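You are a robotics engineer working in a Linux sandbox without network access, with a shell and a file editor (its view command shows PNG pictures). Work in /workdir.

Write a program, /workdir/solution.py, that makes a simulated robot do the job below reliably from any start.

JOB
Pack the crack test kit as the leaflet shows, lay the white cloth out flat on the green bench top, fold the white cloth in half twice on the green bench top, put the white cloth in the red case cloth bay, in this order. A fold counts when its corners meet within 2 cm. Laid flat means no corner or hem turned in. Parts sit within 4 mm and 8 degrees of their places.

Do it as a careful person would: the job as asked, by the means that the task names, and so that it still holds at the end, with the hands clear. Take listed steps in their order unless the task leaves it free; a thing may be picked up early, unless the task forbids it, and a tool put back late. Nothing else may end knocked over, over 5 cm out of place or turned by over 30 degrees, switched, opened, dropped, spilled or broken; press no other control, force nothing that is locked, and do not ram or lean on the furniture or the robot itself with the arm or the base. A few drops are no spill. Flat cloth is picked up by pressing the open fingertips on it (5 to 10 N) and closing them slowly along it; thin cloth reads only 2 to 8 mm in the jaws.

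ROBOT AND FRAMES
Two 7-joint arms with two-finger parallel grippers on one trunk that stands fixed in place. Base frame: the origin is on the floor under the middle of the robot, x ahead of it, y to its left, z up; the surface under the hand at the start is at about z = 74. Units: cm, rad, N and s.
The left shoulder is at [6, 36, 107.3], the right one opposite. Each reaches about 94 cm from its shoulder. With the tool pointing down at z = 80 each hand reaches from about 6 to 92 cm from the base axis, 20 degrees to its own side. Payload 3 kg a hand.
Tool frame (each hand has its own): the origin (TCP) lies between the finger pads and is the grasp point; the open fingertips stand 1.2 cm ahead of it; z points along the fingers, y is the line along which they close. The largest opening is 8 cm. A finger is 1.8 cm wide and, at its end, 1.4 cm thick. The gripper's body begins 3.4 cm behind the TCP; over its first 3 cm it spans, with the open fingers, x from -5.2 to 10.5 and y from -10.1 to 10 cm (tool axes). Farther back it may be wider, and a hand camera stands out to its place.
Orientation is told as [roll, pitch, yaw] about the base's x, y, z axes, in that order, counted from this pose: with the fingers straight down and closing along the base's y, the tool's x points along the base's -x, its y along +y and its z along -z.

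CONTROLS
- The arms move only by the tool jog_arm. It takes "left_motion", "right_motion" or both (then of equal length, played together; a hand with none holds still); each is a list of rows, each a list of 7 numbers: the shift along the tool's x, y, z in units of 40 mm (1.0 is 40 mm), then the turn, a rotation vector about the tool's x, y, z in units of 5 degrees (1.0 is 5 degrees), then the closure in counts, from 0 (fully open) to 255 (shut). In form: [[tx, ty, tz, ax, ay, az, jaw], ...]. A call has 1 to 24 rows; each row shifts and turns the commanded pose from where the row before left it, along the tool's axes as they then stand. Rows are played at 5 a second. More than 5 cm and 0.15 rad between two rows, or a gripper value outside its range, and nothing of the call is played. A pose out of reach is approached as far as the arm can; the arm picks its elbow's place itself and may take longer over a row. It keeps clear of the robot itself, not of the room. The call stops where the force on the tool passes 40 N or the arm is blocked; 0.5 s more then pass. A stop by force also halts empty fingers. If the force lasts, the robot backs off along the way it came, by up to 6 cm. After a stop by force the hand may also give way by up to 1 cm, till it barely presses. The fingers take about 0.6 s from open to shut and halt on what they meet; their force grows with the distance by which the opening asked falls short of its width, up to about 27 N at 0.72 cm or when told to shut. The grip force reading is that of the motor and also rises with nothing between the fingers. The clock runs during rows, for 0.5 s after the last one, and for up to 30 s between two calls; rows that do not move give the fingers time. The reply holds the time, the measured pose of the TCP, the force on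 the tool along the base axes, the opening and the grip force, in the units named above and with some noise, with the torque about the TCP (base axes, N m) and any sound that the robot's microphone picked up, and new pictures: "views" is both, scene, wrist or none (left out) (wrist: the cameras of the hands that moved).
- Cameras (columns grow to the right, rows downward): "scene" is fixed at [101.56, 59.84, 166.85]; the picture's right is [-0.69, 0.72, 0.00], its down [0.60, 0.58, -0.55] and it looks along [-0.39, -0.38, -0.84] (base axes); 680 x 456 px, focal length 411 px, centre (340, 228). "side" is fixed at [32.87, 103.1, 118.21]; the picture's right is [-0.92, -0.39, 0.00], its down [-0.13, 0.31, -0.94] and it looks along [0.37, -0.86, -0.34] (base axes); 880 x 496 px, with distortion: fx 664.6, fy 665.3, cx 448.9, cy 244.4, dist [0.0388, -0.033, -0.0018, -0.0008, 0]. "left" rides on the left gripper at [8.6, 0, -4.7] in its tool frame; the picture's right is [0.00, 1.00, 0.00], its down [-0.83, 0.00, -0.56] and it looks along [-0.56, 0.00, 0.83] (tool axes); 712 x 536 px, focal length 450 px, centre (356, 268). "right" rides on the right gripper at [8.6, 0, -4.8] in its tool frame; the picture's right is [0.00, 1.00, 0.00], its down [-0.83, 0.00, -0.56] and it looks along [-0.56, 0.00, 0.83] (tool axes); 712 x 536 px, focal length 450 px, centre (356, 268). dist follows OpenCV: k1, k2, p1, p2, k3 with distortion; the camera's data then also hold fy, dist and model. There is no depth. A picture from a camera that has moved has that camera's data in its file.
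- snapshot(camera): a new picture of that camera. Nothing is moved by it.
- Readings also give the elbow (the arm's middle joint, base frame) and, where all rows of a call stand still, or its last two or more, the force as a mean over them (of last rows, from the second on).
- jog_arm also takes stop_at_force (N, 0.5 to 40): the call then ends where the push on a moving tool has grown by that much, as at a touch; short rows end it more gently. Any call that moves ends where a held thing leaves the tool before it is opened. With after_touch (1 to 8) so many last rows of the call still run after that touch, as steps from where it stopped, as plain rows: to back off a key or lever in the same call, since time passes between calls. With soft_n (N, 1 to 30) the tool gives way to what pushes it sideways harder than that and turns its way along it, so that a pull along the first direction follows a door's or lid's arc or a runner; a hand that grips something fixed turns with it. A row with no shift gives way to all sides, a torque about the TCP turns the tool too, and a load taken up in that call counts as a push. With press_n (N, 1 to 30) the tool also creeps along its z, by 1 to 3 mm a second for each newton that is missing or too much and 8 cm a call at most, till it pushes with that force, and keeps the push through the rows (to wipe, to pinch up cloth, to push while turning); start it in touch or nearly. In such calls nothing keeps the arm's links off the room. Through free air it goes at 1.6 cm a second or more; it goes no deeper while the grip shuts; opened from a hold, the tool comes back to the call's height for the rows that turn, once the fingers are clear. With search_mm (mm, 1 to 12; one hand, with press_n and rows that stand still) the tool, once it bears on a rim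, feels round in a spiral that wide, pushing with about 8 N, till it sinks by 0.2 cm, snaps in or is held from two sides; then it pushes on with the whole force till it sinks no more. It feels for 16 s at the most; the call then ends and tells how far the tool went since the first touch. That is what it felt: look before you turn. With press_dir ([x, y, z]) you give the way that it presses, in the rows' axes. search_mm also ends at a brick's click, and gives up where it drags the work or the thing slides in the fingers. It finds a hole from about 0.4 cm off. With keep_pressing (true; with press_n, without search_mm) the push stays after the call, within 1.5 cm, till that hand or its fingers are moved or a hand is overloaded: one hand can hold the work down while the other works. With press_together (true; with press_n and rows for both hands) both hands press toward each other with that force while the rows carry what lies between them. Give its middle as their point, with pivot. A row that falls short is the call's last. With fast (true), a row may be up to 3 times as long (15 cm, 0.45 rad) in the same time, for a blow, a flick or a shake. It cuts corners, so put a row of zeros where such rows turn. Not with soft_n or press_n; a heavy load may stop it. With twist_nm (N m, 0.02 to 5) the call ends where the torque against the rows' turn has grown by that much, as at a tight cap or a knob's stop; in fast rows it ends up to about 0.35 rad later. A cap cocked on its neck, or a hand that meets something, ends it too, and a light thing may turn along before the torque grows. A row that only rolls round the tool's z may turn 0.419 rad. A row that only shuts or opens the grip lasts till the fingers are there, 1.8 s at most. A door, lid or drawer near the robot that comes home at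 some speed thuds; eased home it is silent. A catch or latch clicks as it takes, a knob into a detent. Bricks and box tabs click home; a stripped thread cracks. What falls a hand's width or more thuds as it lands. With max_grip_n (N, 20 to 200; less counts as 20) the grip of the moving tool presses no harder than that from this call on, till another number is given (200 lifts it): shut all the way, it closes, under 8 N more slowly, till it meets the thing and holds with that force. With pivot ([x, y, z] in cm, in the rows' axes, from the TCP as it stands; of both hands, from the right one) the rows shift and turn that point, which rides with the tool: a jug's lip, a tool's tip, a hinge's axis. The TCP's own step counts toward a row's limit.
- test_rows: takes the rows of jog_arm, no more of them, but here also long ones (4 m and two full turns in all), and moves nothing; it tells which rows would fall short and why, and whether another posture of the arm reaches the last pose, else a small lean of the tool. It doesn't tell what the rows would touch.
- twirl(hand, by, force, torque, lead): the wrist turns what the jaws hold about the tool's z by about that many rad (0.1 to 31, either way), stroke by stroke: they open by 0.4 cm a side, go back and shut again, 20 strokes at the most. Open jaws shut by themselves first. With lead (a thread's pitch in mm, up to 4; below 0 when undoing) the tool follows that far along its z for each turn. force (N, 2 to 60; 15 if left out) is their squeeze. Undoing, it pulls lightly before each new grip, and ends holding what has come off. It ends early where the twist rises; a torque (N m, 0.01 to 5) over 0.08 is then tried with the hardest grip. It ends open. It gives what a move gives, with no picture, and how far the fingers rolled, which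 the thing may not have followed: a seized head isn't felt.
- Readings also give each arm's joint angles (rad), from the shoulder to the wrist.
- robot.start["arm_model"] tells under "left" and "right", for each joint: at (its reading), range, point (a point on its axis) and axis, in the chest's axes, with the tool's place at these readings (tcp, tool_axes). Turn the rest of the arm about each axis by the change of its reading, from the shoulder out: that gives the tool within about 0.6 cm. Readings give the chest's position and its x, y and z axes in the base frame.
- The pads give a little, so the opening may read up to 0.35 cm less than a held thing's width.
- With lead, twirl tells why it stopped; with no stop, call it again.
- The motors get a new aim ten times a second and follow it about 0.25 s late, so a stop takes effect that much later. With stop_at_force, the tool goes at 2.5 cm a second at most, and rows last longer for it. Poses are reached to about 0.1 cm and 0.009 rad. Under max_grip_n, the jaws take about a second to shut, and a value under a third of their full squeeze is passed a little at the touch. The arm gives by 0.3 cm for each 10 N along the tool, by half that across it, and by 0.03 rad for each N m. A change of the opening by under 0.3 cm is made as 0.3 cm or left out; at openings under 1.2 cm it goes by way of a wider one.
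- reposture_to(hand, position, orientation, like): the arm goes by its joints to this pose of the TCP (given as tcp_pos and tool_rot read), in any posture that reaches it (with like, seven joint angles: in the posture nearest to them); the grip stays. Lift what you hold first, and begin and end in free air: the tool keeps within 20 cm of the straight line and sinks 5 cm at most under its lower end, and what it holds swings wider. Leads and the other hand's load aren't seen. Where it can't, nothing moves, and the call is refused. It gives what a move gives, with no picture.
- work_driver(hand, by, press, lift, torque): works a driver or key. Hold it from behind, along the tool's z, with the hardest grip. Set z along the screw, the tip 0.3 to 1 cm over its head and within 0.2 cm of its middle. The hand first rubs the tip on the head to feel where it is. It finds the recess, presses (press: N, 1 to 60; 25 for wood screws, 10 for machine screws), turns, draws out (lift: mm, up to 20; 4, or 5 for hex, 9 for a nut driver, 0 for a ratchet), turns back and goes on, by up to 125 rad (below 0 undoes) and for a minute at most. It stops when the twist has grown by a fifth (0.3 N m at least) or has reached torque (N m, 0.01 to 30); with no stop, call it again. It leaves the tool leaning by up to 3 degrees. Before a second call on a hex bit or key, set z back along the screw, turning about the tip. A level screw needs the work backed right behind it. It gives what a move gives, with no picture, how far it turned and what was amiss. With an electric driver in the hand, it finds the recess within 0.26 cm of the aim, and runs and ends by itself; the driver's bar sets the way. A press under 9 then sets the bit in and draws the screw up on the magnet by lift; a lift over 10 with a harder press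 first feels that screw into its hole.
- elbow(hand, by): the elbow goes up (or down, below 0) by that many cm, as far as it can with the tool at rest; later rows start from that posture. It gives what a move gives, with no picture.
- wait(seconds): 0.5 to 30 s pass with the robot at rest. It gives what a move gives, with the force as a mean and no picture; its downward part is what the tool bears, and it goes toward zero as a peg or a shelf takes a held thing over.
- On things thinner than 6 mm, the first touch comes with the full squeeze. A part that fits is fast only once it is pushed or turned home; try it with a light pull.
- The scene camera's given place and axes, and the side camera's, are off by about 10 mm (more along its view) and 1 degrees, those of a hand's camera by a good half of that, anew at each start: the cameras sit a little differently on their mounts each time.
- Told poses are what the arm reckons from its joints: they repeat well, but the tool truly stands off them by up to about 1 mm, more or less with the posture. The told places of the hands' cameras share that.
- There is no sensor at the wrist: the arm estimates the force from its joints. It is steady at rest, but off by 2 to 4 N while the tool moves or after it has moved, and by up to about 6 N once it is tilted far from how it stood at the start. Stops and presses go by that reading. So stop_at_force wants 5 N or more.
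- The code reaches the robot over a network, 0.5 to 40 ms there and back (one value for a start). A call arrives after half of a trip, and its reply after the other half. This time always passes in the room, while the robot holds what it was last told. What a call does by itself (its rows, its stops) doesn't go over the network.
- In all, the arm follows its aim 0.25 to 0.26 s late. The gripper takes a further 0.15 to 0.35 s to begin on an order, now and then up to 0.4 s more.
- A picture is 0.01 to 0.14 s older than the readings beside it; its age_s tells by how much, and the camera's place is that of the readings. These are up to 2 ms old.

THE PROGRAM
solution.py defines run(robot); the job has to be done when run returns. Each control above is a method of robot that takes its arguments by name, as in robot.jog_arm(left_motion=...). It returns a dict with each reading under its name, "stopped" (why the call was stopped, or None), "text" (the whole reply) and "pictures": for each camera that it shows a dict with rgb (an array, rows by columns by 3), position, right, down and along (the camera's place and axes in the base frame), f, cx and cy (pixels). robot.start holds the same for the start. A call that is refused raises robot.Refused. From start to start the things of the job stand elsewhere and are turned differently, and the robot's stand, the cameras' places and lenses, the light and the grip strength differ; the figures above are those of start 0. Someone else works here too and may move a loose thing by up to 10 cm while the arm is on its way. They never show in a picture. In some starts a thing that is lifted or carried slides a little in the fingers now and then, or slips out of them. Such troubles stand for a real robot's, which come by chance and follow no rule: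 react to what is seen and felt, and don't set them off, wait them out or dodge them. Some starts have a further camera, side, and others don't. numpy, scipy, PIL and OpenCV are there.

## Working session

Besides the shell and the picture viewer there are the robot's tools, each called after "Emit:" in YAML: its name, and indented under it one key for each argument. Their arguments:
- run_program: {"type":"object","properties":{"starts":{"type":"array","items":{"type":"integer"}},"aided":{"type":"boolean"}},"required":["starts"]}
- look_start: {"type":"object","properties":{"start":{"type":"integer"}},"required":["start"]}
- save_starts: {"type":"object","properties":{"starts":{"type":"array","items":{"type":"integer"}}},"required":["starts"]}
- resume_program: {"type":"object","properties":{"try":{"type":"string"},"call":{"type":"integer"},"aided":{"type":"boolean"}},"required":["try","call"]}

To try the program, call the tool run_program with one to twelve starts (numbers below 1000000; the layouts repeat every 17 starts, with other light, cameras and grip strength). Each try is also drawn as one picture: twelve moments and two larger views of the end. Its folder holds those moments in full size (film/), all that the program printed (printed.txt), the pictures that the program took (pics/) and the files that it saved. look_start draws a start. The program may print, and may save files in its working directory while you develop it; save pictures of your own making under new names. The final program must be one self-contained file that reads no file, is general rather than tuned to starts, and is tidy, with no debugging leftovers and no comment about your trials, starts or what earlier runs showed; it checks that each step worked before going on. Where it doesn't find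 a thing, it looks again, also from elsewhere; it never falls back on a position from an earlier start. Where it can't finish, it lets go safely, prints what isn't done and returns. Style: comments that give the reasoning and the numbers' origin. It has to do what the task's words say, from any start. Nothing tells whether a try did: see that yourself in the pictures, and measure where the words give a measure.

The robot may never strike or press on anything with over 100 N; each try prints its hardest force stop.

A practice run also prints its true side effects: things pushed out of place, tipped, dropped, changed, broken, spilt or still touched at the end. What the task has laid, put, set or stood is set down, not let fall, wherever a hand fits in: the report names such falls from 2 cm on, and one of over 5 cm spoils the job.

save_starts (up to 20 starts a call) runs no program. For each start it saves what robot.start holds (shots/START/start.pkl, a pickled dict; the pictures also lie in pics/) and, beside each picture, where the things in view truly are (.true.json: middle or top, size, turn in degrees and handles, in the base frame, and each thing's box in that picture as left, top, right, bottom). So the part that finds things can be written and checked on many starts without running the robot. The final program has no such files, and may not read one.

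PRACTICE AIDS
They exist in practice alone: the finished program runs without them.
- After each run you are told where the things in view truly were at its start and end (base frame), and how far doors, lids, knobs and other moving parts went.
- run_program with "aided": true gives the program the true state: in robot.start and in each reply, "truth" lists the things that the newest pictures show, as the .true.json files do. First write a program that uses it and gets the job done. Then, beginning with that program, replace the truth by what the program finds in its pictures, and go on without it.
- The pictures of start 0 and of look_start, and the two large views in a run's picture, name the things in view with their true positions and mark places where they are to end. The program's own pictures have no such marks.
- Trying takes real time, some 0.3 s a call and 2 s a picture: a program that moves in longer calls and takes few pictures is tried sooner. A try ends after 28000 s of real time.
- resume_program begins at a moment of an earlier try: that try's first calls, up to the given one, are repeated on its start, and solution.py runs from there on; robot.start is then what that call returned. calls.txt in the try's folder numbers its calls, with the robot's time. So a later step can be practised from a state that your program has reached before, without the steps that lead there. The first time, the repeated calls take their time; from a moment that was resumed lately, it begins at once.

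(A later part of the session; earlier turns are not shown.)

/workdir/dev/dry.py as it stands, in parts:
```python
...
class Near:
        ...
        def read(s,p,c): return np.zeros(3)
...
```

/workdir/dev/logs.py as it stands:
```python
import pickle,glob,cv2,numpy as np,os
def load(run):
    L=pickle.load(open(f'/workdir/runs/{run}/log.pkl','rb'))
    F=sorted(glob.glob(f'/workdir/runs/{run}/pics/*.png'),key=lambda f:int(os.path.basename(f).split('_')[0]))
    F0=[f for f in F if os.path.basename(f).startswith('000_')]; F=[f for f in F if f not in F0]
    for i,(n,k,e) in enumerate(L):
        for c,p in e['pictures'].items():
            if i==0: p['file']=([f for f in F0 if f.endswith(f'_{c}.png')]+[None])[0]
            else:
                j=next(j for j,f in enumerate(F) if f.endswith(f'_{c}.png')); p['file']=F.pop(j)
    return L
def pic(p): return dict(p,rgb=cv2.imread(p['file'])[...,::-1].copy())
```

```bash
cd /workdir; cat dev/m1_motion.py; cat dev/m7_sheet.py
```

```text
import math
from dataclasses import dataclass, replace

import cv2
import numpy as np
from scipy import ndimage
from scipy.optimize import least_squares
from scipy.spatial.transform import Rotation

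BENCH_Z = 74.0
HANDS = ("left", "right")
OTHER = {"left": "right", "right": "left"}
SHOULDER = {"left": np.array([6.0, 36.0, 107.3]), "right": np.array([6.0, -36.0, 107.3])}
TOOL_DOWN = np.diag([-1.0, 1.0, -1.0])
UP = np.array([0.0, 0.0, 1.0])
FINGERTIP = 1.2
FELL_SHORT = "the arm fell short"


class Unfinished(Exception):
    """A step cannot be completed."""


def unit(v):
    v = np.asarray(v, float)
    return v / np.maximum(np.linalg.norm(v, axis=-1, keepdims=True), 1e-9)


def heading(angle):
    return np.array([math.cos(angle), math.sin(angle)])


def wrap(angle, period=2 * math.pi):
    return (angle + period / 2) % period - period / 2


def at(xy, z):
    return np.array([xy[0], xy[1], z], float)


def turn_z(angle):
    c, s = math.cos(angle), math.sin(angle)
    return np.array([[c, -s, 0.0], [s, c, 0.0], [0.0, 0.0, 1.0]])


@dataclass(frozen=True)
class Pose:
    """A tool pose: place of the TCP, heading, forward tilt of the fingers, sideways roll, opening."""
    p: np.ndarray
    yaw: float = 0.0
    tilt: float = 0.0
    roll: float = 0.0
    gap: float = 8.0

    @property
    def axes(self):
        angles = np.stack(np.broadcast_arrays(self.roll, -self.tilt, self.yaw), -1)
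        return Rotation.from_euler("xyz", angles).as_matrix() @ TOOL_DOWN

    def but(self, **changes):
        return replace(self, **changes)

    def moved(self, by):
        return replace(self, p=self.p + by)

    def at_height(self, z):
        return replace(self, p=at(self.p, z))

    def toward(self, other, share):
        return Pose(*(a + (b - a) * share for a, b in zip(
            (self.p, self.yaw, self.tilt, self.roll, self.gap),
            (other.p, other.yaw, other.tilt, other.roll, other.gap))))


class Arms:
    def __init__(self, robot):
        self.robot = robot
        self.reply = robot.start
        self.aim = {}
        for hand in HANDS:
            self.aim[hand] = Pose(np.zeros(3))
            gap = 0.0 if self.reply[hand + "_grip_force"] > 5 else min(8.0, self.width(hand) + 0.02)
            self.aim[hand] = self.measured(hand).but(gap=gap)

    def width(self, hand):
        return self.reply[hand + "_width"]

    def force(self, hand):
        return np.array(self.reply.get(hand + "_mean force", self.reply[hand + "_wrist_force"]), float)

    def measured(self, hand):
        roll, pitch, yaw = self.reply[hand + "_tool_rot"]
        aim = self.aim[hand]
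        return Pose(np.array(self.reply[hand + "_tcp_pos"], float), aim.yaw + wrap(yaw - aim.yaw), -pitch, roll, aim.gap)

    def _steps(self, paths, step, turn):
        now = {hand: self.aim[hand] for hand in paths}
        steps = []
        for goals in zip(*paths.values()):
            goals = dict(zip(paths, goals))
            count = 1
            for hand, goal in goals.items():
                a = now[hand]
                angle = math.hypot(abs(goal.yaw - a.yaw) + abs(goal.roll - a.roll), goal.tilt - a.tilt)
                count = max(count, math.ceil(np.linalg.norm(goal.p - a.p) / step - 1e-6), math.ceil(angle / turn))
            steps += [{hand: now[hand].toward(goals[hand], i / count) for hand in goals} for i in range(1, count + 1)]
            now = goals
        return steps

    def _rows(self, hand, steps):
        rows, before = [], self.aim[hand]
        for poses in steps:
            pose, axes = poses[hand], before.axes
            turn = Rotation.from_matrix(axes.T @ pose.axes).as_rotvec(degrees=True)
            closure = min(255.0, max(0.0, 255 * (1 - pose.gap / 8)))
            rows.append([float(v) for v in (*(axes.T @ (pose.p - before.p) / 4), *(turn / 5), closure)])
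            before = pose
        return rows

    def _follow(self, hand, now):
        """Where the arm fell short or crept, later rows count from where it is. Errors under 0.25 cm
        and 0.013 rad are only the joints' friction, and the command itself is still the aim."""
        aim = self.aim[hand]
        if np.linalg.norm(aim.p - now.p) > 0.25:
            aim = aim.but(p=now.p)
        if Rotation.from_matrix(aim.axes.T @ now.axes).magnitude() > 0.013:
            aim = now.but(p=aim.p)
        self.aim[hand] = aim

    def play(self, paths, step=4.0, turn=0.13, **options):
        """Moves the hands through their lists of poses, in step. Returns why it stopped, or None."""
        steps = self._steps(paths, step, turn)
        for first in range(0, len(steps), 24):
            chunk = steps[first:first + 24]
            lines = {hand: [self.aim[hand]] + [poses[hand] for poses in chunk] for hand in paths}
            self.reply = self.robot.jog_arm(**{hand + "_motion": self._rows(hand, chunk) for hand in paths}, **options)
            stopped = self.reply["stopped"]
            if "press_n" not in options and any(np.linalg.norm(self.measured(hand).p - line[-1].p) > 2.0 for hand, line in lines.items()):
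                stopped = stopped or FELL_SHORT
            for hand, line in lines.items():
                self.aim[hand] = line[-1]
                now = self.measured(hand)
                if stopped:
                    fine = [a.toward(b, s) for a, b in zip(line, line[1:]) for s in np.linspace(0, 1, 11)]
                    self.aim[hand] = min(fine, key=lambda q: np.linalg.norm(q.p - now.p) + 5 * abs(q.yaw - now.yaw) + 5 * abs(q.tilt - now.tilt))
                self._follow(hand, now)
            if stopped:
                return stopped
        return None

    def would_reach(self, paths):
        steps = self._steps(paths, 400.0, 10.0)
        return "fall short" not in self.robot.test_rows(**{hand + "_motion": self._rows(hand, steps) for hand in paths})["text"]

    def twist(self, hand):
        """How far the upper arm has rolled from elbow up, or the forearm beyond the 0.7 rad that sideways leans need.
        The arm lets both drift to keep other joints off their ends."""
        joints = self.reply[hand + "_joint angles"]
        return max(abs(joints[2]), abs(joints[4]) - 0.7)

    def reposture(self, hand, pose, like):
        try:
            self.reply = self.robot.reposture_to(hand=hand, position=pose.p.tolist(), orientation=[pose.roll, -pose.tilt, pose.yaw], like=like)
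        except self.robot.Refused:
            return
        self.aim[hand] = pose.but(gap=self.aim[hand].gap)
        self._follow(hand, self.measured(hand))

    def move(self, hand, *poses, **options):
        return self.play({hand: list(poses)}, **options)

    def set_gap(self, hand, gap, **options):
        self.aim[hand] = self.aim[hand].but(gap=gap)
        return self.move(hand, self.aim[hand], **options)


# ---------------------------------------------------------------- seeing the cloth

CLOTH_SIDE = 37.0
STRIPE = 0.85
CELL = 0.1


def left_of(v):
    return np.array([-v[1], v[0]])


def bearing_of(v):
    return math.atan2(v[1], v[0])


def line_through(points):
    line = cv2.fitLine(points.astype(np.float32), cv2.DIST_HUBER, 0.1, 0.01, 0.01).ravel().astype(float)
    return line[2:], line[:2]


def crossing(first, second):
    (p, u), (q, v) = first, second
    return p + u * ((q - p) @ left_of(v)) / (u @ left_of(v))


@dataclass(frozen=True)
class Corner:
    """A corner of the cloth's outline, the ways its two legs run, and how unlike a true corner it is."""
    xy: np.ndarray
    legs: tuple
    doubt: float


class Sheet:
    """The cloth from above. The pictures are projected on the level z between the places low and high,
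    each spot from the one that sees it most steeply; the cloth is the largest pale patch off the columns."""

    def __init__(self, views, low, high, z, columns=()):
        self.low = np.array(low)
        xs, ys = (np.arange(a, b, CELL) for a, b in zip(low, high))
        spots = lattice(xs, ys, [z]).reshape(len(xs), len(ys), 3)
        steepest, cover, self.light, self.blue = np.zeros((4, len(xs), len(ys)), np.float32)
        for view in views:
            pixels = np.clip(view.project(spots), -9, 9999).astype(np.float32)
            pale = (1 - view.map("bench")) * (1 - view.map("red")) * (1 - view.map("dark"))
            free, pale, tones = (cv2.remap(layer, pixels, None, cv2.INTER_LINEAR) for layer in (view.map("free"), pale, view.tones))
            steep = (free > 0.99) * unit(view.eye - spots)[..., 2]
            better = steep > steepest
            steepest[better], cover[better] = steep[better], pale[better]
            self.light[better], self.blue[better] = tones[better, 2], tones[better, 1] - tones[better, 0]
        coarse = spots[::5, ::5]
        taken = np.min([np.ones(coarse.shape[:2])] + [column.distance(coarse) for column in columns], axis=0) < 0.4
        cover[np.kron(taken, np.ones((5, 5), bool))[:len(xs), :len(ys)]] = 0
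        patches, _ = ndimage.label(ndimage.binary_opening(cv2.GaussianBlur(cover, (0, 0), 1) > 0.5, iterations=2))
        self.mask = ndimage.binary_fill_holes(patches == 1 + np.bincount(patches.ravel(), minlength=2)[1:].argmax())
        self.area = self.mask.sum() * CELL ** 2
        # Less than half the twice folded cloth is no cloth.
        self.found = self.area > CLOTH_SIDE ** 2 / 8
        self.whole = self.found and not (ndimage.binary_dilation(self.mask, iterations=4) & (steepest == 0)).any()
        if self.found:
            contour = max(cv2.findContours(self.mask.astype(np.uint8), cv2.RETR_EXTERNAL, cv2.CHAIN_APPROX_NONE)[0], key=len)
            ring = ndimage.gaussian_filter1d(self.low + CELL * contour[:, 0, ::-1], 1.5, axis=0, mode="wrap")
            run = np.r_[0, np.cumsum(np.linalg.norm(np.diff(ring, axis=0), axis=1))]
            self.outline = np.transpose([np.interp(np.arange(0, run[-1], CELL), run, ring[:, i]) for i in (0, 1)])
            self.middle = self.low + CELL * np.argwhere(self.mask).mean(0)
            self.depth = CELL * ndimage.distance_transform_edt(self.mask)

    def read(self, layer, xy):
        return ndimage.map_coordinates(layer, np.moveaxis((xy - self.low) / CELL, -1, 0), order=1)

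    def profile(self, layer, xy, along, steps):
        """The layer along a line through xy, as a mean over 1.2 cm across it."""
        return self.read(layer, xy + steps[:, None, None] * along + np.linspace(-0.6, 0.6, 7)[:, None] * left_of(along)).mean(1)

    def edge(self, xy, outward):
        """How far outward from xy the cloth ends; 0 where no edge is seen within 4 cm."""
        steps = np.arange(-4, 4.01, CELL / 2)
        covered = self.profile(self.mask.astype(float), xy, outward, steps) > 0.5
        return steps[covered].max() if covered.any() and not covered[-1] else 0.0

    def stripe(self, xy, along):
        """How far along from xy the middle of the nearest blue stripe lies."""
        steps = np.arange(-4, 4.01, CELL / 2)
        blue = ndimage.gaussian_filter1d(self.profile(self.blue, xy, along, steps), STRIPE / CELL)
        return steps[np.argmax(np.where(np.abs(steps) < 2.5, blue, -9))]

    def inner_spots(self, depth):
        """Spots 1 cm apart that lie at least this far inside the outline."""
        return self.low + np.argwhere(self.depth[::10, ::10] > depth) * 10 * CELL

    def corners(self):
        """The outline's corners, the likeliest first. A true corner is square, its hems are straight and
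        the pattern runs along them; where a crease meets a hem, that hem runs slantwise into the corner."""
        ring, reach, corners = self.outline, round(3.5 / CELL), []
        ahead, back = (unit(np.roll(ring, shift, 0) - ring) for shift in (-reach, reach))
        sharpness = np.where(self.read(self.depth, ring + ahead + back) > 0, dot(ahead, back), -1)
        for index in np.flatnonzero((sharpness > -0.6) & (sharpness == ndimage.maximum_filter1d(sharpness, reach, mode="wrap"))):
            sides = [ring[(index + way * np.arange(6, reach)) % len(ring)] for way in (1, -1)]
            lines = [line_through(side) for side in sides]
            legs = tuple(u * np.sign(u @ (p - ring[index])) for p, u in lines)
            if abs(legs[0] @ legs[1]) < 0.7:
                xy, steps = crossing(*lines), np.arange(0.5, 3.7, 0.2)
                light = self.read(self.light, xy + steps[:, None, None] * legs[0] + steps[:, None] * legs[1])
                slantwise = (light - light.mean(0) - light.mean(1)[:, None] + light.mean()).std()
                crooked = max(np.std((side - p) @ left_of(u)) for side, (p, u) in zip(sides, lines))
                corners.append(Corner(xy, legs, abs(legs[0] @ legs[1]) / 0.3 + slantwise / 0.03 + crooked / 0.1))
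        return sorted(corners, key=lambda corner: corner.doubt)

    def quad(self, angle):
        """The four sides' crossings, near left, near right, far right and far left for one who faces about
        the heading angle, and the heading that is truly square to the cloth."""
        middle, _, degrees = cv2.minAreaRect(self.outline.astype(np.float32))
        angle += wrap(math.radians(degrees) - angle, math.pi / 2)
        local = (self.outline - middle) @ turn_z(angle)[:2, :2]
        local /= np.abs(local).max(0)
        lines = [line_through(self.outline[(local[:, axis] * sign > 0) & (np.abs(local[:, 1 - axis]) < np.minimum(0.8, np.abs(local[:, axis])))])
                 for axis, sign in ((1, 1), (0, -1), (1, -1), (0, 1))]
        corners = np.array([crossing(lines[i], lines[(i + 1) % 4]) for i in range(4)])
        return corners, bearing_of(corners[2] + corners[3] - corners[0] - corners[1])

    def misfit(self, angle, depth, width):
        """By how much its sides are shorter and longer than those of a rectangle, and its corners blunt."""
        corners = self.quad(angle)[0]
        excess = np.linalg.norm(corners - np.roll(corners, -1, 0), axis=1) - [width, depth, width, depth]
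        return -excess.min(), excess.max(), np.linalg.norm(self.outline - corners[:, None], axis=2).min(1).max()
```

```bash
cd /workdir; sed -n 296,404p dev/m8_cloth.py; cat dev/t_log.py
```

```text
    arm's reach, and 34 cm from the bench's edge (more where that edge is close to the robot), or as near
    to that as the arms reach with fingers almost upright."""
    for x in np.arange(max(34, 64 - w.near_edge), 24, -1.5):
        options = []
        for y in w.case.middle[1] + np.arange(-43, -56, -1.0):
            stations = paths([facing(np.array([w.near_edge + ahead, y]), TOUCH_Z, span, turns=turns, reach=level_reach)
                              for ahead, span in ((22, 35), (x - 3, 35), (x + 4, 38))])
            room = min(Postures("left", stations["left"]).clearance(w.obstacles()).min(), 1.4)
            options.append((room, y, max(poses[-1].tilt for poses in stations.values())))
        _, y, tilt = max(options)
        if tilt < 0.26:
            break
    return x, y


def spread(w, styles):
    """Hangs the cloth by the two corners in front of the bench, draws the hem taut, and wipes the cloth
    over the bench's edge. A hem that touched down on the top first would stay tucked under."""
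    turns = [side * styles[hand][0] * math.pi / 4 for hand, side in zip(HANDS, (1, -1))]
    arms, edge, (end, y) = w.arms, w.near_edge, laying_place(w, turns)
    left, right = (arms.aim[hand].p[:2] for hand in HANDS)
    apart = np.linalg.norm(left - right)
    # What is left of the hem between the hands: a diagonal pinch takes up more of it than one along the side hem.
    taut = CLOTH_SIDE - sum(gap + 0.55 if diagonal else 1.1 for diagonal, gap in styles.values())
    span = np.clip(apart, taut - 3.3, taut - 0.3)

    def held(x, z, span, **options):
        return facing(np.array([edge + x, y]), z, span, turns=turns, **options)

    half_way = ((left + right) / 2 + [edge + 14, y]) / 2
    carry(w, [facing(half_way, 100, (span + apart) / 2, (bearing_of(left - right) - math.pi / 2) / 3, turns=turns),
              held(14, 114, span), held(-3.2, 114, span)], 3.0)
    for _ in range(2):
        if span < taut:
            carry(w, [held(-3.2, 114, taut + 3.2)], 0.4, stop_at_force=6)
            span = arms.aim["left"].p[1] - arms.aim["right"].p[1]
    span -= 0.7
    note("span", span, taut, end)
    outward, down = dict(zip(HANDS, map(heading, turns))), held(end, TOUCH_Z, span, reach=lambda hand, pose: pose)

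    def landing(ahead, out, height, lean):
        return {hand: level_reach(hand, leaned(pose.moved(at([ahead, 0] + out * outward[hand], height)), lean * outward[hand]))
                for hand, pose in down.items()}

    # The tips that stick out under the fingers roll under if they touch while hanging straight, so they are swung
    # outward. The way in is shallow, since slack left by a steep one would stay as a pleat along the hem.
    shorter, back = max(gap for _, gap in styles.values()) - NARROW, 1.0
    carry(w, [held(x, z - shorter, span) for x, z in ((-3.2, 114), (-3.2, 105), (11.5, 103), (0.62 * end, 75.2 + 0.44 * end))]
          + [landing(-5, 0, 2.6, 0.45)], 2.0)
    carry(w, [landing(0, 0, 1.0 + back / 2, 0.45)], 1.0)
    carry(w, [landing(0, 0.8 - back, 0.4, 0.0)], 0.8)
    unpinch(w, {hand: pose.but(gap=styles[hand][1] + 0.6) for hand, pose in landing(0, 0.8 - back, 0, 0).items()},
            {hand: at((styles[hand][1] / 2 + 1 + back) * outward[hand], 0) for hand in HANDS})
    return np.array([edge + end - 13, y])


def smooth(w, sheet):
    """Strokes the cloth out over each far corner while the other hand holds its middle down. That draws out
    pleats, and then the finger slips on the taut cloth."""
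    corners, angle = sheet.quad(0.0)
    for hand, side, corner in zip(HANDS, (1, -1), corners[[3, 2]]):
        out, other = unit(corner - corners.mean(0)), OTHER[hand]
        ends = [level_reach(hand, Pose(at(corner + 0.5 * out, TOUCH_Z), angle - side * turn, gap=0.0)) for turn in np.arange(0.8, -0.9, -0.4)]
        postures = Postures(hand, ends)
        end = ends[np.argmax(np.minimum(postures.clearance(w.obstacles()), 2.0) + np.minimum(postures.spare, 0.0))]
        poses = {hand: end.moved(at(-10 * out, 0)),
                 other: Pose(at(corners.mean(0) - 4 * out, TOUCH_Z), angle + side * math.pi / 2, gap=0.0)}
        if hover(w, sheet, poses) and press(w, poses, 5):
            w.arms.play({hand: [w.arms.aim[hand].moved(at(10 * out, 0))], other: [w.arms.aim[other]]}, step=0.7, press_n=5)
        withdraw(w, HANDS)


def is_flat(sheet):
    """The hems are a little wavy and the corners round; a tip that is turned in blunts its corner by 1.3 cm or more."""
    short, _, blunt = sheet.misfit(0.0, CLOTH_SIDE, CLOTH_SIDE)
    return sheet.area > 0.965 * CLOTH_SIDE ** 2 and short < 1.2 and blunt < 1.05


def overhangs(w, sheet):
    return (sheet.outline[:, 0] < w.near_edge + 0.9).sum() * CELL > 4


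def lay_flat(w):
    """Returns the cloth as seen lying flat."""
    near, shunned, styles, spreads, strokes = None, [], {"left": (True, NARROW), "right": (False, NARROW)}, 0, 0
    for _ in range(20):
        sheet = see_cloth(w, near=near)
        near = sheet.middle
        note_cloth("seen")
        if spreads and overhangs(w, sheet) and not shunned and sheet.outline[:, 0].max() < w.near_edge + CLOTH_SIDE + 6:
            shift, turn = np.array([max(w.near_edge + CLOTH_SIDE + 3 - sheet.outline[:, 0].max(), 3.0), 0.0]), 0.0
        elif is_flat(sheet):
            return sheet
        elif is_open(sheet) and strokes < 2 * spreads:
            smooth(w, sheet)
            strokes += 1
            continue
        else:
            shift, turn, pinches = plan_lift(w, sheet, shunned, styles)
        if turn or shift.any():
            slide_whole(w, sheet, shift, turn)
            near = near + shift
            continue
        pinches = {hand: pose.but(yaw=wrap(pose.yaw + side * math.pi / 2) - side * math.pi / 2) for (hand, pose), side in zip(pinches.items(), (1, -1))}
        if hover(w, sheet, pinches):
            missed = pinch(w, pinches, 12 if any(gap == WIDE for _, gap in styles.values()) else 7)
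            for hand in missed:
                diagonal, gap = styles[hand]
                shunned.append(pinches[hand].p[:2])


import pickle, traceback
class Logged:
    """dev only: logs every call; truth goes to the log and is hidden from the program"""
    def __init__(s, robot):
        s._r = robot; s.start = robot.start; s.Refused = robot.Refused; s.log = []; s.notes = []; s.T = {}; s.t = 0; s.cap = 1e9; s.line = ''; s.add('start', {}, robot.start)
    def add(s, name, k, r):
        e = {a: b for a, b in r.items() if a != 'pictures'}
        e['pictures'] = {c: {a: b for a, b in p.items() if a != 'rgb'} for c, p in (r.get('pictures') or {}).items()}
        s.log.append((name, k, e)); s.t = r.get('t', s.t)
        for t in r.get('truth') or []: s.T[t['name']] = t
        if r.get('stopped'): s.note('STOP', r['stopped'][:200])
    def note(s, *a):
        with np.printoptions(precision=2, suppress=True, linewidth=200):
            s.notes.append('[%d %.0fs] ' % (len(s.log) - 1, s.t) + ' '.join('%.2f' % v if isinstance(v, float) else str(v) for v in a))
    def __getattr__(s, name):
        def f(**k):
            if s.t > s.cap: raise RuntimeError('cap')
            r = getattr(s._r, name)(**k); s.add(name, k, r); return r
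        return f
    def save(s):
        pickle.dump(s.log, open('log.pkl', 'wb')); open('notes.txt', 'w').write('\n'.join(s.notes) + '\n')

LOG = None
def short(v):
    if isinstance(v, Part): return '%s%s%s' % (v.kind.name, np.round(v.foot, 2).tolist(), ('y%.2f' % v.yaw if v.kind.half_length else '') + ('' if v.axes[2, 2] > .999 else ' up%s' % np.round(v.axes[:, 2], 2).tolist()))
    if isinstance(v, Pose): return 'P%s y%.2f t%.2f r%.2f g%.1f' % (np.round(v.p, 1).tolist(), v.yaw, v.tilt, v.roll, v.gap)
    if isinstance(v, Case): return 'case%s %.3f' % (np.round(v.middle, 2).tolist(), v.yaw)
    if isinstance(v, Kind): return v.name
    if isinstance(v, (float, np.floating)): return '%.2f' % v
    if isinstance(v, np.ndarray): return str(np.round(v, 2).tolist()) if v.size <= 12 else 'arr'
    if isinstance(v, (tuple, list)): return '(' + ' '.join(short(a) for a in v[:6]) + ')'
    if isinstance(v, dict): return '{' + ' '.join('%s:%s' % (a, short(b)) for a, b in v.items()) + '}'
    if isinstance(v, (str, bool, int, np.bool_, np.integer)) or v is None: return str(v)
    return getattr(v, 'brief', '-')

def traced(f, name, args=False):
    def g(*a, **k):
        r = f(*a, **k); LOG.note(name, short([x for x in a if short(x) != '-']) if args else '', '->', short(r)); return r
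    return g

def trace(*names):
    for n in names:
        args = n.endswith('+'); n = n.rstrip('+')
        if '.' in n:
            c, m = n.split('.'); setattr(globals()[c], m, traced(getattr(globals()[c], m), n, args))
        else: globals()[n] = traced(globals()[n], n, args)

def logged(go):
    def run(robot):
        global LOG
        LOG = Logged(robot)
        try: go(LOG)
        except Exception: LOG.note(traceback.format_exc()); LOG.line += ' ' + traceback.format_exc().strip().split('\n')[-1][:90]
        finally: LOG.save(); print(LOG.line)
    return run
```

```bash
cd /workdir; ls dev; ls runs | tail -100 | tr '\n' ' '; for r in runs/058* runs/059* runs/052*; do echo == $r; cut -c1-260 $r/notes.txt 2>/dev/null | head -40; done
```

```text
base.py
cal012.pkl
cal2_left.npy
cal2_right.npy
dry.py
e_fold1.py
e_lay.py
e_mid.py
e_wipe.py
e_xfold.py
geom.py
logs.py
m1_motion.py
m2_room.py
m3_vision.py
m4_things.py
m5_place.py
m6_pack.py
m7_sheet.py
m8_cloth.py
m9_main.py
o1.py
o2.py
o3.py
o4.py
o5.py
o6.py
o7.py
off.py
offcal.py
old_m8.txt
t1.py
t2.py
t_log.py
t_pack.py
t_pack2.py
t_util.py
test_plan.py
x1.py
x_util.py
047_start44 047_start45 047_start46 047_start48 047_start49 047_start50 048_start2 049_start2 050_start2 051_start2 052_start2 053_start2 054_start51 054_start52 054_start53 054_start54 054_start55 054_start56 054_start59 054_start61 054_start62 054_start65 054_start66 054_start67 055_start68 055_start69 055_start70 055_start71 055_start73 055_start76 055_start78 055_start79 055_start81 055_start82 055_start83 055_start84 056_start100 056_start101 056_start85 056_start86 056_start87 056_start88 056_start90 056_start93 056_start95 056_start96 056_start98 056_start99 057_start14 058_start87 059_start87 060_start87 061_start102 061_start103 061_start104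 061_start105 061_start107 061_start110 061_start112 061_start113 061_start115 061_start116 061_start117 061_start118 062_start119 062_start120 062_start121 062_start122 062_start123 062_start124 062_start125 062_start126 062_start127 062_start128 062_start129 062_start130 063_start131 063_start132 063_start133 063_start134 063_start135 063_start136 063_start137 063_start138 063_start139 063_start140 063_start141 063_start142 064_start143 064_start144 064_start145 064_start146 064_start147 064_start148 064_start149 064_start150 064_start151 064_start152 064_start153 064_start154 == runs/058_start87
[13 395s] widths 0.22 0.30
[18 402s] far end [ 56.15 -18.48] 0.00 {'left': np.float64(-0.9500000000000108), 'right': np.float64(-2.350000000000006)}
== runs/059_start87
[13 399s] widths 0.20 0.30
[17 405s] far end [ 58.85 -16.79] 0.00 {'left': np.float64(1.8499999999999792), 'right': np.float64(0.34999999999998455)}
== runs/052_start2
```

```bash
cd /workdir; cat > /tmp/k1.py <<'E'
import re,glob,numpy as np,ast
for d in sorted(glob.glob('/workdir/runs/06[1-4]_start*')):
    try: L=open(d+'/notes.txt').read().split('\n')
    except: continue
    out=[]
    for l in L:
        m=re.match(r'\[(\d+) \d+s\] CLOTH (strip|flat) \S+ (\[\[.*\]\])',l)
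        if m:
            A,B,C,D=np.array(ast.literal_eval(m[3]))[:,:2]
            u=(A+D-B-C);u/=np.linalg.norm(u);v=np.array([u[1],-u[0]])
            if m[2]=='strip': out.append('strip[%s] AB %.1f DC %.1f  Uprotr: AD end %.1f BC end %.1f | lateral U-T out: %.1f %.1f'%(m[1],np.linalg.norm(A-B),np.linalg.norm(D-C),(D-A)@u,-(C-B)@u,-(D-A)@v,-(C-B)@v))
    print(d[-12:],*out)
E
python3 /tmp/k1.py; cat tools/shot.py | head -40
```

```text
061_start102 strip[205] AB 37.4 DC 37.9  Uprotr: AD end 1.0 BC end -0.5 | lateral U-T out: -2.5 -0.2
061_start103 strip[219] AB 37.4 DC 37.7  Uprotr: AD end 0.7 BC end -0.4 | lateral U-T out: -2.5 -0.2
061_start104 strip[187] AB 37.3 DC 37.4  Uprotr: AD end -0.7 BC end 0.8 | lateral U-T out: 1.2 -0.4
061_start105 strip[212] AB 37.3 DC 37.7  Uprotr: AD end -0.6 BC end 1.0 | lateral U-T out: 1.0 -0.4
061_start107 strip[199] AB 37.3 DC 38.0  Uprotr: AD end 1.3 BC end -0.7 | lateral U-T out: -2.9 -0.1
061_start110 strip[225] AB 37.4 DC 37.2  Uprotr: AD end -1.1 BC end 0.9 | lateral U-T out: 1.0 -0.5
061_start112 strip[213] AB 37.5 DC 37.9  Uprotr: AD end -0.6 BC end 1.0 | lateral U-T out: 1.1 -0.4
061_start113 strip[233] AB 37.6 DC 37.8  Uprotr: AD end -1.1 BC end 1.3 | lateral U-T out: 0.8 -0.3
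061_start115 strip[197] AB 37.2 DC 37.4  Uprotr: AD end -0.7 BC end 0.9 | lateral U-T out: 1.1 -0.4
061_start116 strip[175] AB 37.2 DC 38.0  Uprotr: AD end -0.0 BC end 0.8 | lateral U-T out: 0.7 -0.3
061_start117 strip[181] AB 37.3 DC 37.5  Uprotr: AD end -0.8 BC end 1.0 | lateral U-T out: 1.2 -0.6
061_start118 strip[208] AB 37.3 DC 37.8  Uprotr: AD end -0.5 BC end 1.0 | lateral U-T out: 1.1 -0.4
062_start119 strip[187] AB 37.5 DC 38.0  Uprotr: AD end -0.6 BC end 1.1 | lateral U-T out: 1.3 -0.4
062_start120 strip[194] AB 37.3 DC 37.7  Uprotr: AD end -0.1 BC end 0.5 | lateral U-T out: 0.2 -0.5
062_start121 strip[192] AB 37.2 DC 37.7  Uprotr: AD end -0.4 BC end 0.9 | lateral U-T out: 0.7 -0.3
062_start122 strip[189] AB 37.4 DC 37.8  Uprotr: AD end -0.7 BC end 1.1 | lateral U-T out: 1.3 -0.5
062_start123 strip[224] AB 37.4 DC 37.6  Uprotr: AD end -0.9 BC end 1.1 | lateral U-T out: 1.1 -0.4
062_start124 strip[211] AB 37.4 DC 37.8  Uprotr: AD end -0.6 BC end 1.0 | lateral U-T out: 0.9 -0.5
062_start125 strip[184] AB 37.3 DC 37.7  Uprotr: AD end -0.6 BC end 1.0 | lateral U-T out: 0.6 -0.6
062_start126 strip[219] AB 37.2 DC 37.7  Uprotr: AD end -0.4 BC end 0.9 | lateral U-T out: 0.4 -0.2
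062_start127 strip[212] AB 37.3 DC 37.8  Uprotr: AD end -0.2 BC end 0.7 | lateral U-T out: 0.6 -0.4
062_start128 strip[224] AB 37.4 DC 37.3  Uprotr: AD end -1.1 BC end 1.0 | lateral U-T out: 1.1 -0.5
062_start129 strip[191] AB 37.5 DC 37.8  Uprotr: AD end -0.7 BC end 1.0 | lateral U-T out: 1.3 -0.4
062_start130 strip[245] AB 37.5 DC 37.7  Uprotr: AD end -0.7 BC end 0.9 | lateral U-T out: 0.4 -0.3
063_start131
063_start132 strip[239] AB 37.2 DC 38.0  Uprotr: AD end -0.3 BC end 1.1 | lateral U-T out: 0.5 -0.4
063_start133 strip[180] AB 37.2 DC 37.9  Uprotr: AD end -0.4 BC end 1.1 | lateral U-T out: 0.9 -0.5
063_start134 strip[191] AB 37.3 DC 37.8  Uprotr: AD end -0.6 BC end 1.1 | lateral U-T out: 1.1 -0.5
063_start135
063_start136 strip[193] AB 37.3 DC 38.0  Uprotr: AD end -0.3 BC end 1.0 | lateral U-T out: 0.9 -0.4
063_start137 strip[185] AB 37.3 DC 37.8  Uprotr: AD end -0.4 BC end 0.9 | lateral U-T out: 0.8 -0.3
063_start138 strip[186] AB 37.2 DC 37.8  Uprotr: AD end -0.4 BC end 1.0 | lateral U-T out: 0.8 -0.4
063_start139 strip[207] AB 37.4 DC 37.9  Uprotr: AD end -0.5 BC end 1.0 | lateral U-T out: 0.7 -0.3
063_start140 strip[208] AB 37.4 DC 37.9  Uprotr: AD end -0.4 BC end 0.9 | lateral U-T out: 0.7 -0.3
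063_start141 strip[227] AB 37.4 DC 38.0  Uprotr: AD end -0.2 BC end 0.8 | lateral U-T out: 0.5 -0.3
063_start142 strip[198] AB 37.4 DC 37.8  Uprotr: AD end -0.6 BC end 1.0 | lateral U-T out: 0.9 -0.4
064_start143 strip[207] AB 37.2 DC 37.3  Uprotr: AD end -0.3 BC end 0.4 | lateral U-T out: 0.3 -0.6
064_start144 strip[266] AB 37.3 DC 37.4  Uprotr: AD end -0.5 BC end 0.6 | lateral U-T out: 0.4 -1.0
064_start145
064_start146 strip[210] AB 37.5 DC 37.1  Uprotr: AD end -0.3 BC end -0.1 | lateral U-T out: -0.3 -0.2
064_start147 strip[251] AB 37.5 DC 37.3  Uprotr: AD end -1.1 BC end 0.9 | lateral U-T out: 0.6 -0.9
064_start148 strip[267] AB 37.6 DC 37.1  Uprotr: AD end -0.8 BC end 0.3 | lateral U-T out: 0.3 -0.3
064_start149 strip[248] AB 24.4 DC 36.0  Uprotr: AD end 4.8 BC end 7.5 | lateral U-T out: 15.0 -4.4
064_start150 strip[216] AB 27.1 DC 35.3  Uprotr: AD end -1.2 BC end 9.4 | lateral U-T out: -1.5 8.4
064_start151
064_start152 strip[222] AB 2.1 DC 1.7  Uprotr: AD end -37.3 BC end 36.9 | lateral U-T out: -1.4 0.3
064_start153 strip[215] AB 2.1 DC 1.4  Uprotr: AD end -36.3 BC end 35.5 | lateral U-T out: 4.3 5.6
064_start154 strip[274] AB 27.2 DC 31.0  Uprotr: AD end 4.4 BC end -0.4 | lateral U-T out: 14.4 -1.8
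"""shot.py out cols scale run:call ... -> montage of the pictures of these calls, prints cloth truth"""
import sys; sys.path.insert(0,'/workdir/dev')
from logs import *
out,cols,scale=sys.argv[1],int(sys.argv[2]),float(sys.argv[3]); ims=[]; cache={}
for a in sys.argv[4:]:
    r,cs=a.split(':')
    if r not in cache: cache[r]=load(os.path.basename(glob.glob('/workdir/runs/'+r.replace('_','_start'))[0]))
    L=cache[r]
    for c in cs.split(','):
        i=int(c)
        while i>0 and not L[i][2]['pictures']: i-=1
        for p in L[i][2]['pictures'].values():
            im=cv2.resize(cv2.imread(p['file']),(int(712*scale),int(536*scale)),interpolation=cv2.INTER_AREA); cv2.putText(im,'%s:%d'%(r,i),(3,14),0,.5,(0,255,255),1); ims.append(im)
        if os.environ.get('T'):
            for t in L[i][2].get('truth') or []:
                if t['name'].endswith(os.environ['T']): print(r,i,t.get('own_corners') or t['centre'],t.get('lies_open',t.get('tilt')),t.get('top_z',''))
ims+=[ims[0]*0]*(-len(ims)%cols)
cv2.imwrite(out,np.vstack([np.hstack(ims[i:i+cols]) for i in range(0,len(ims),cols)]))
```

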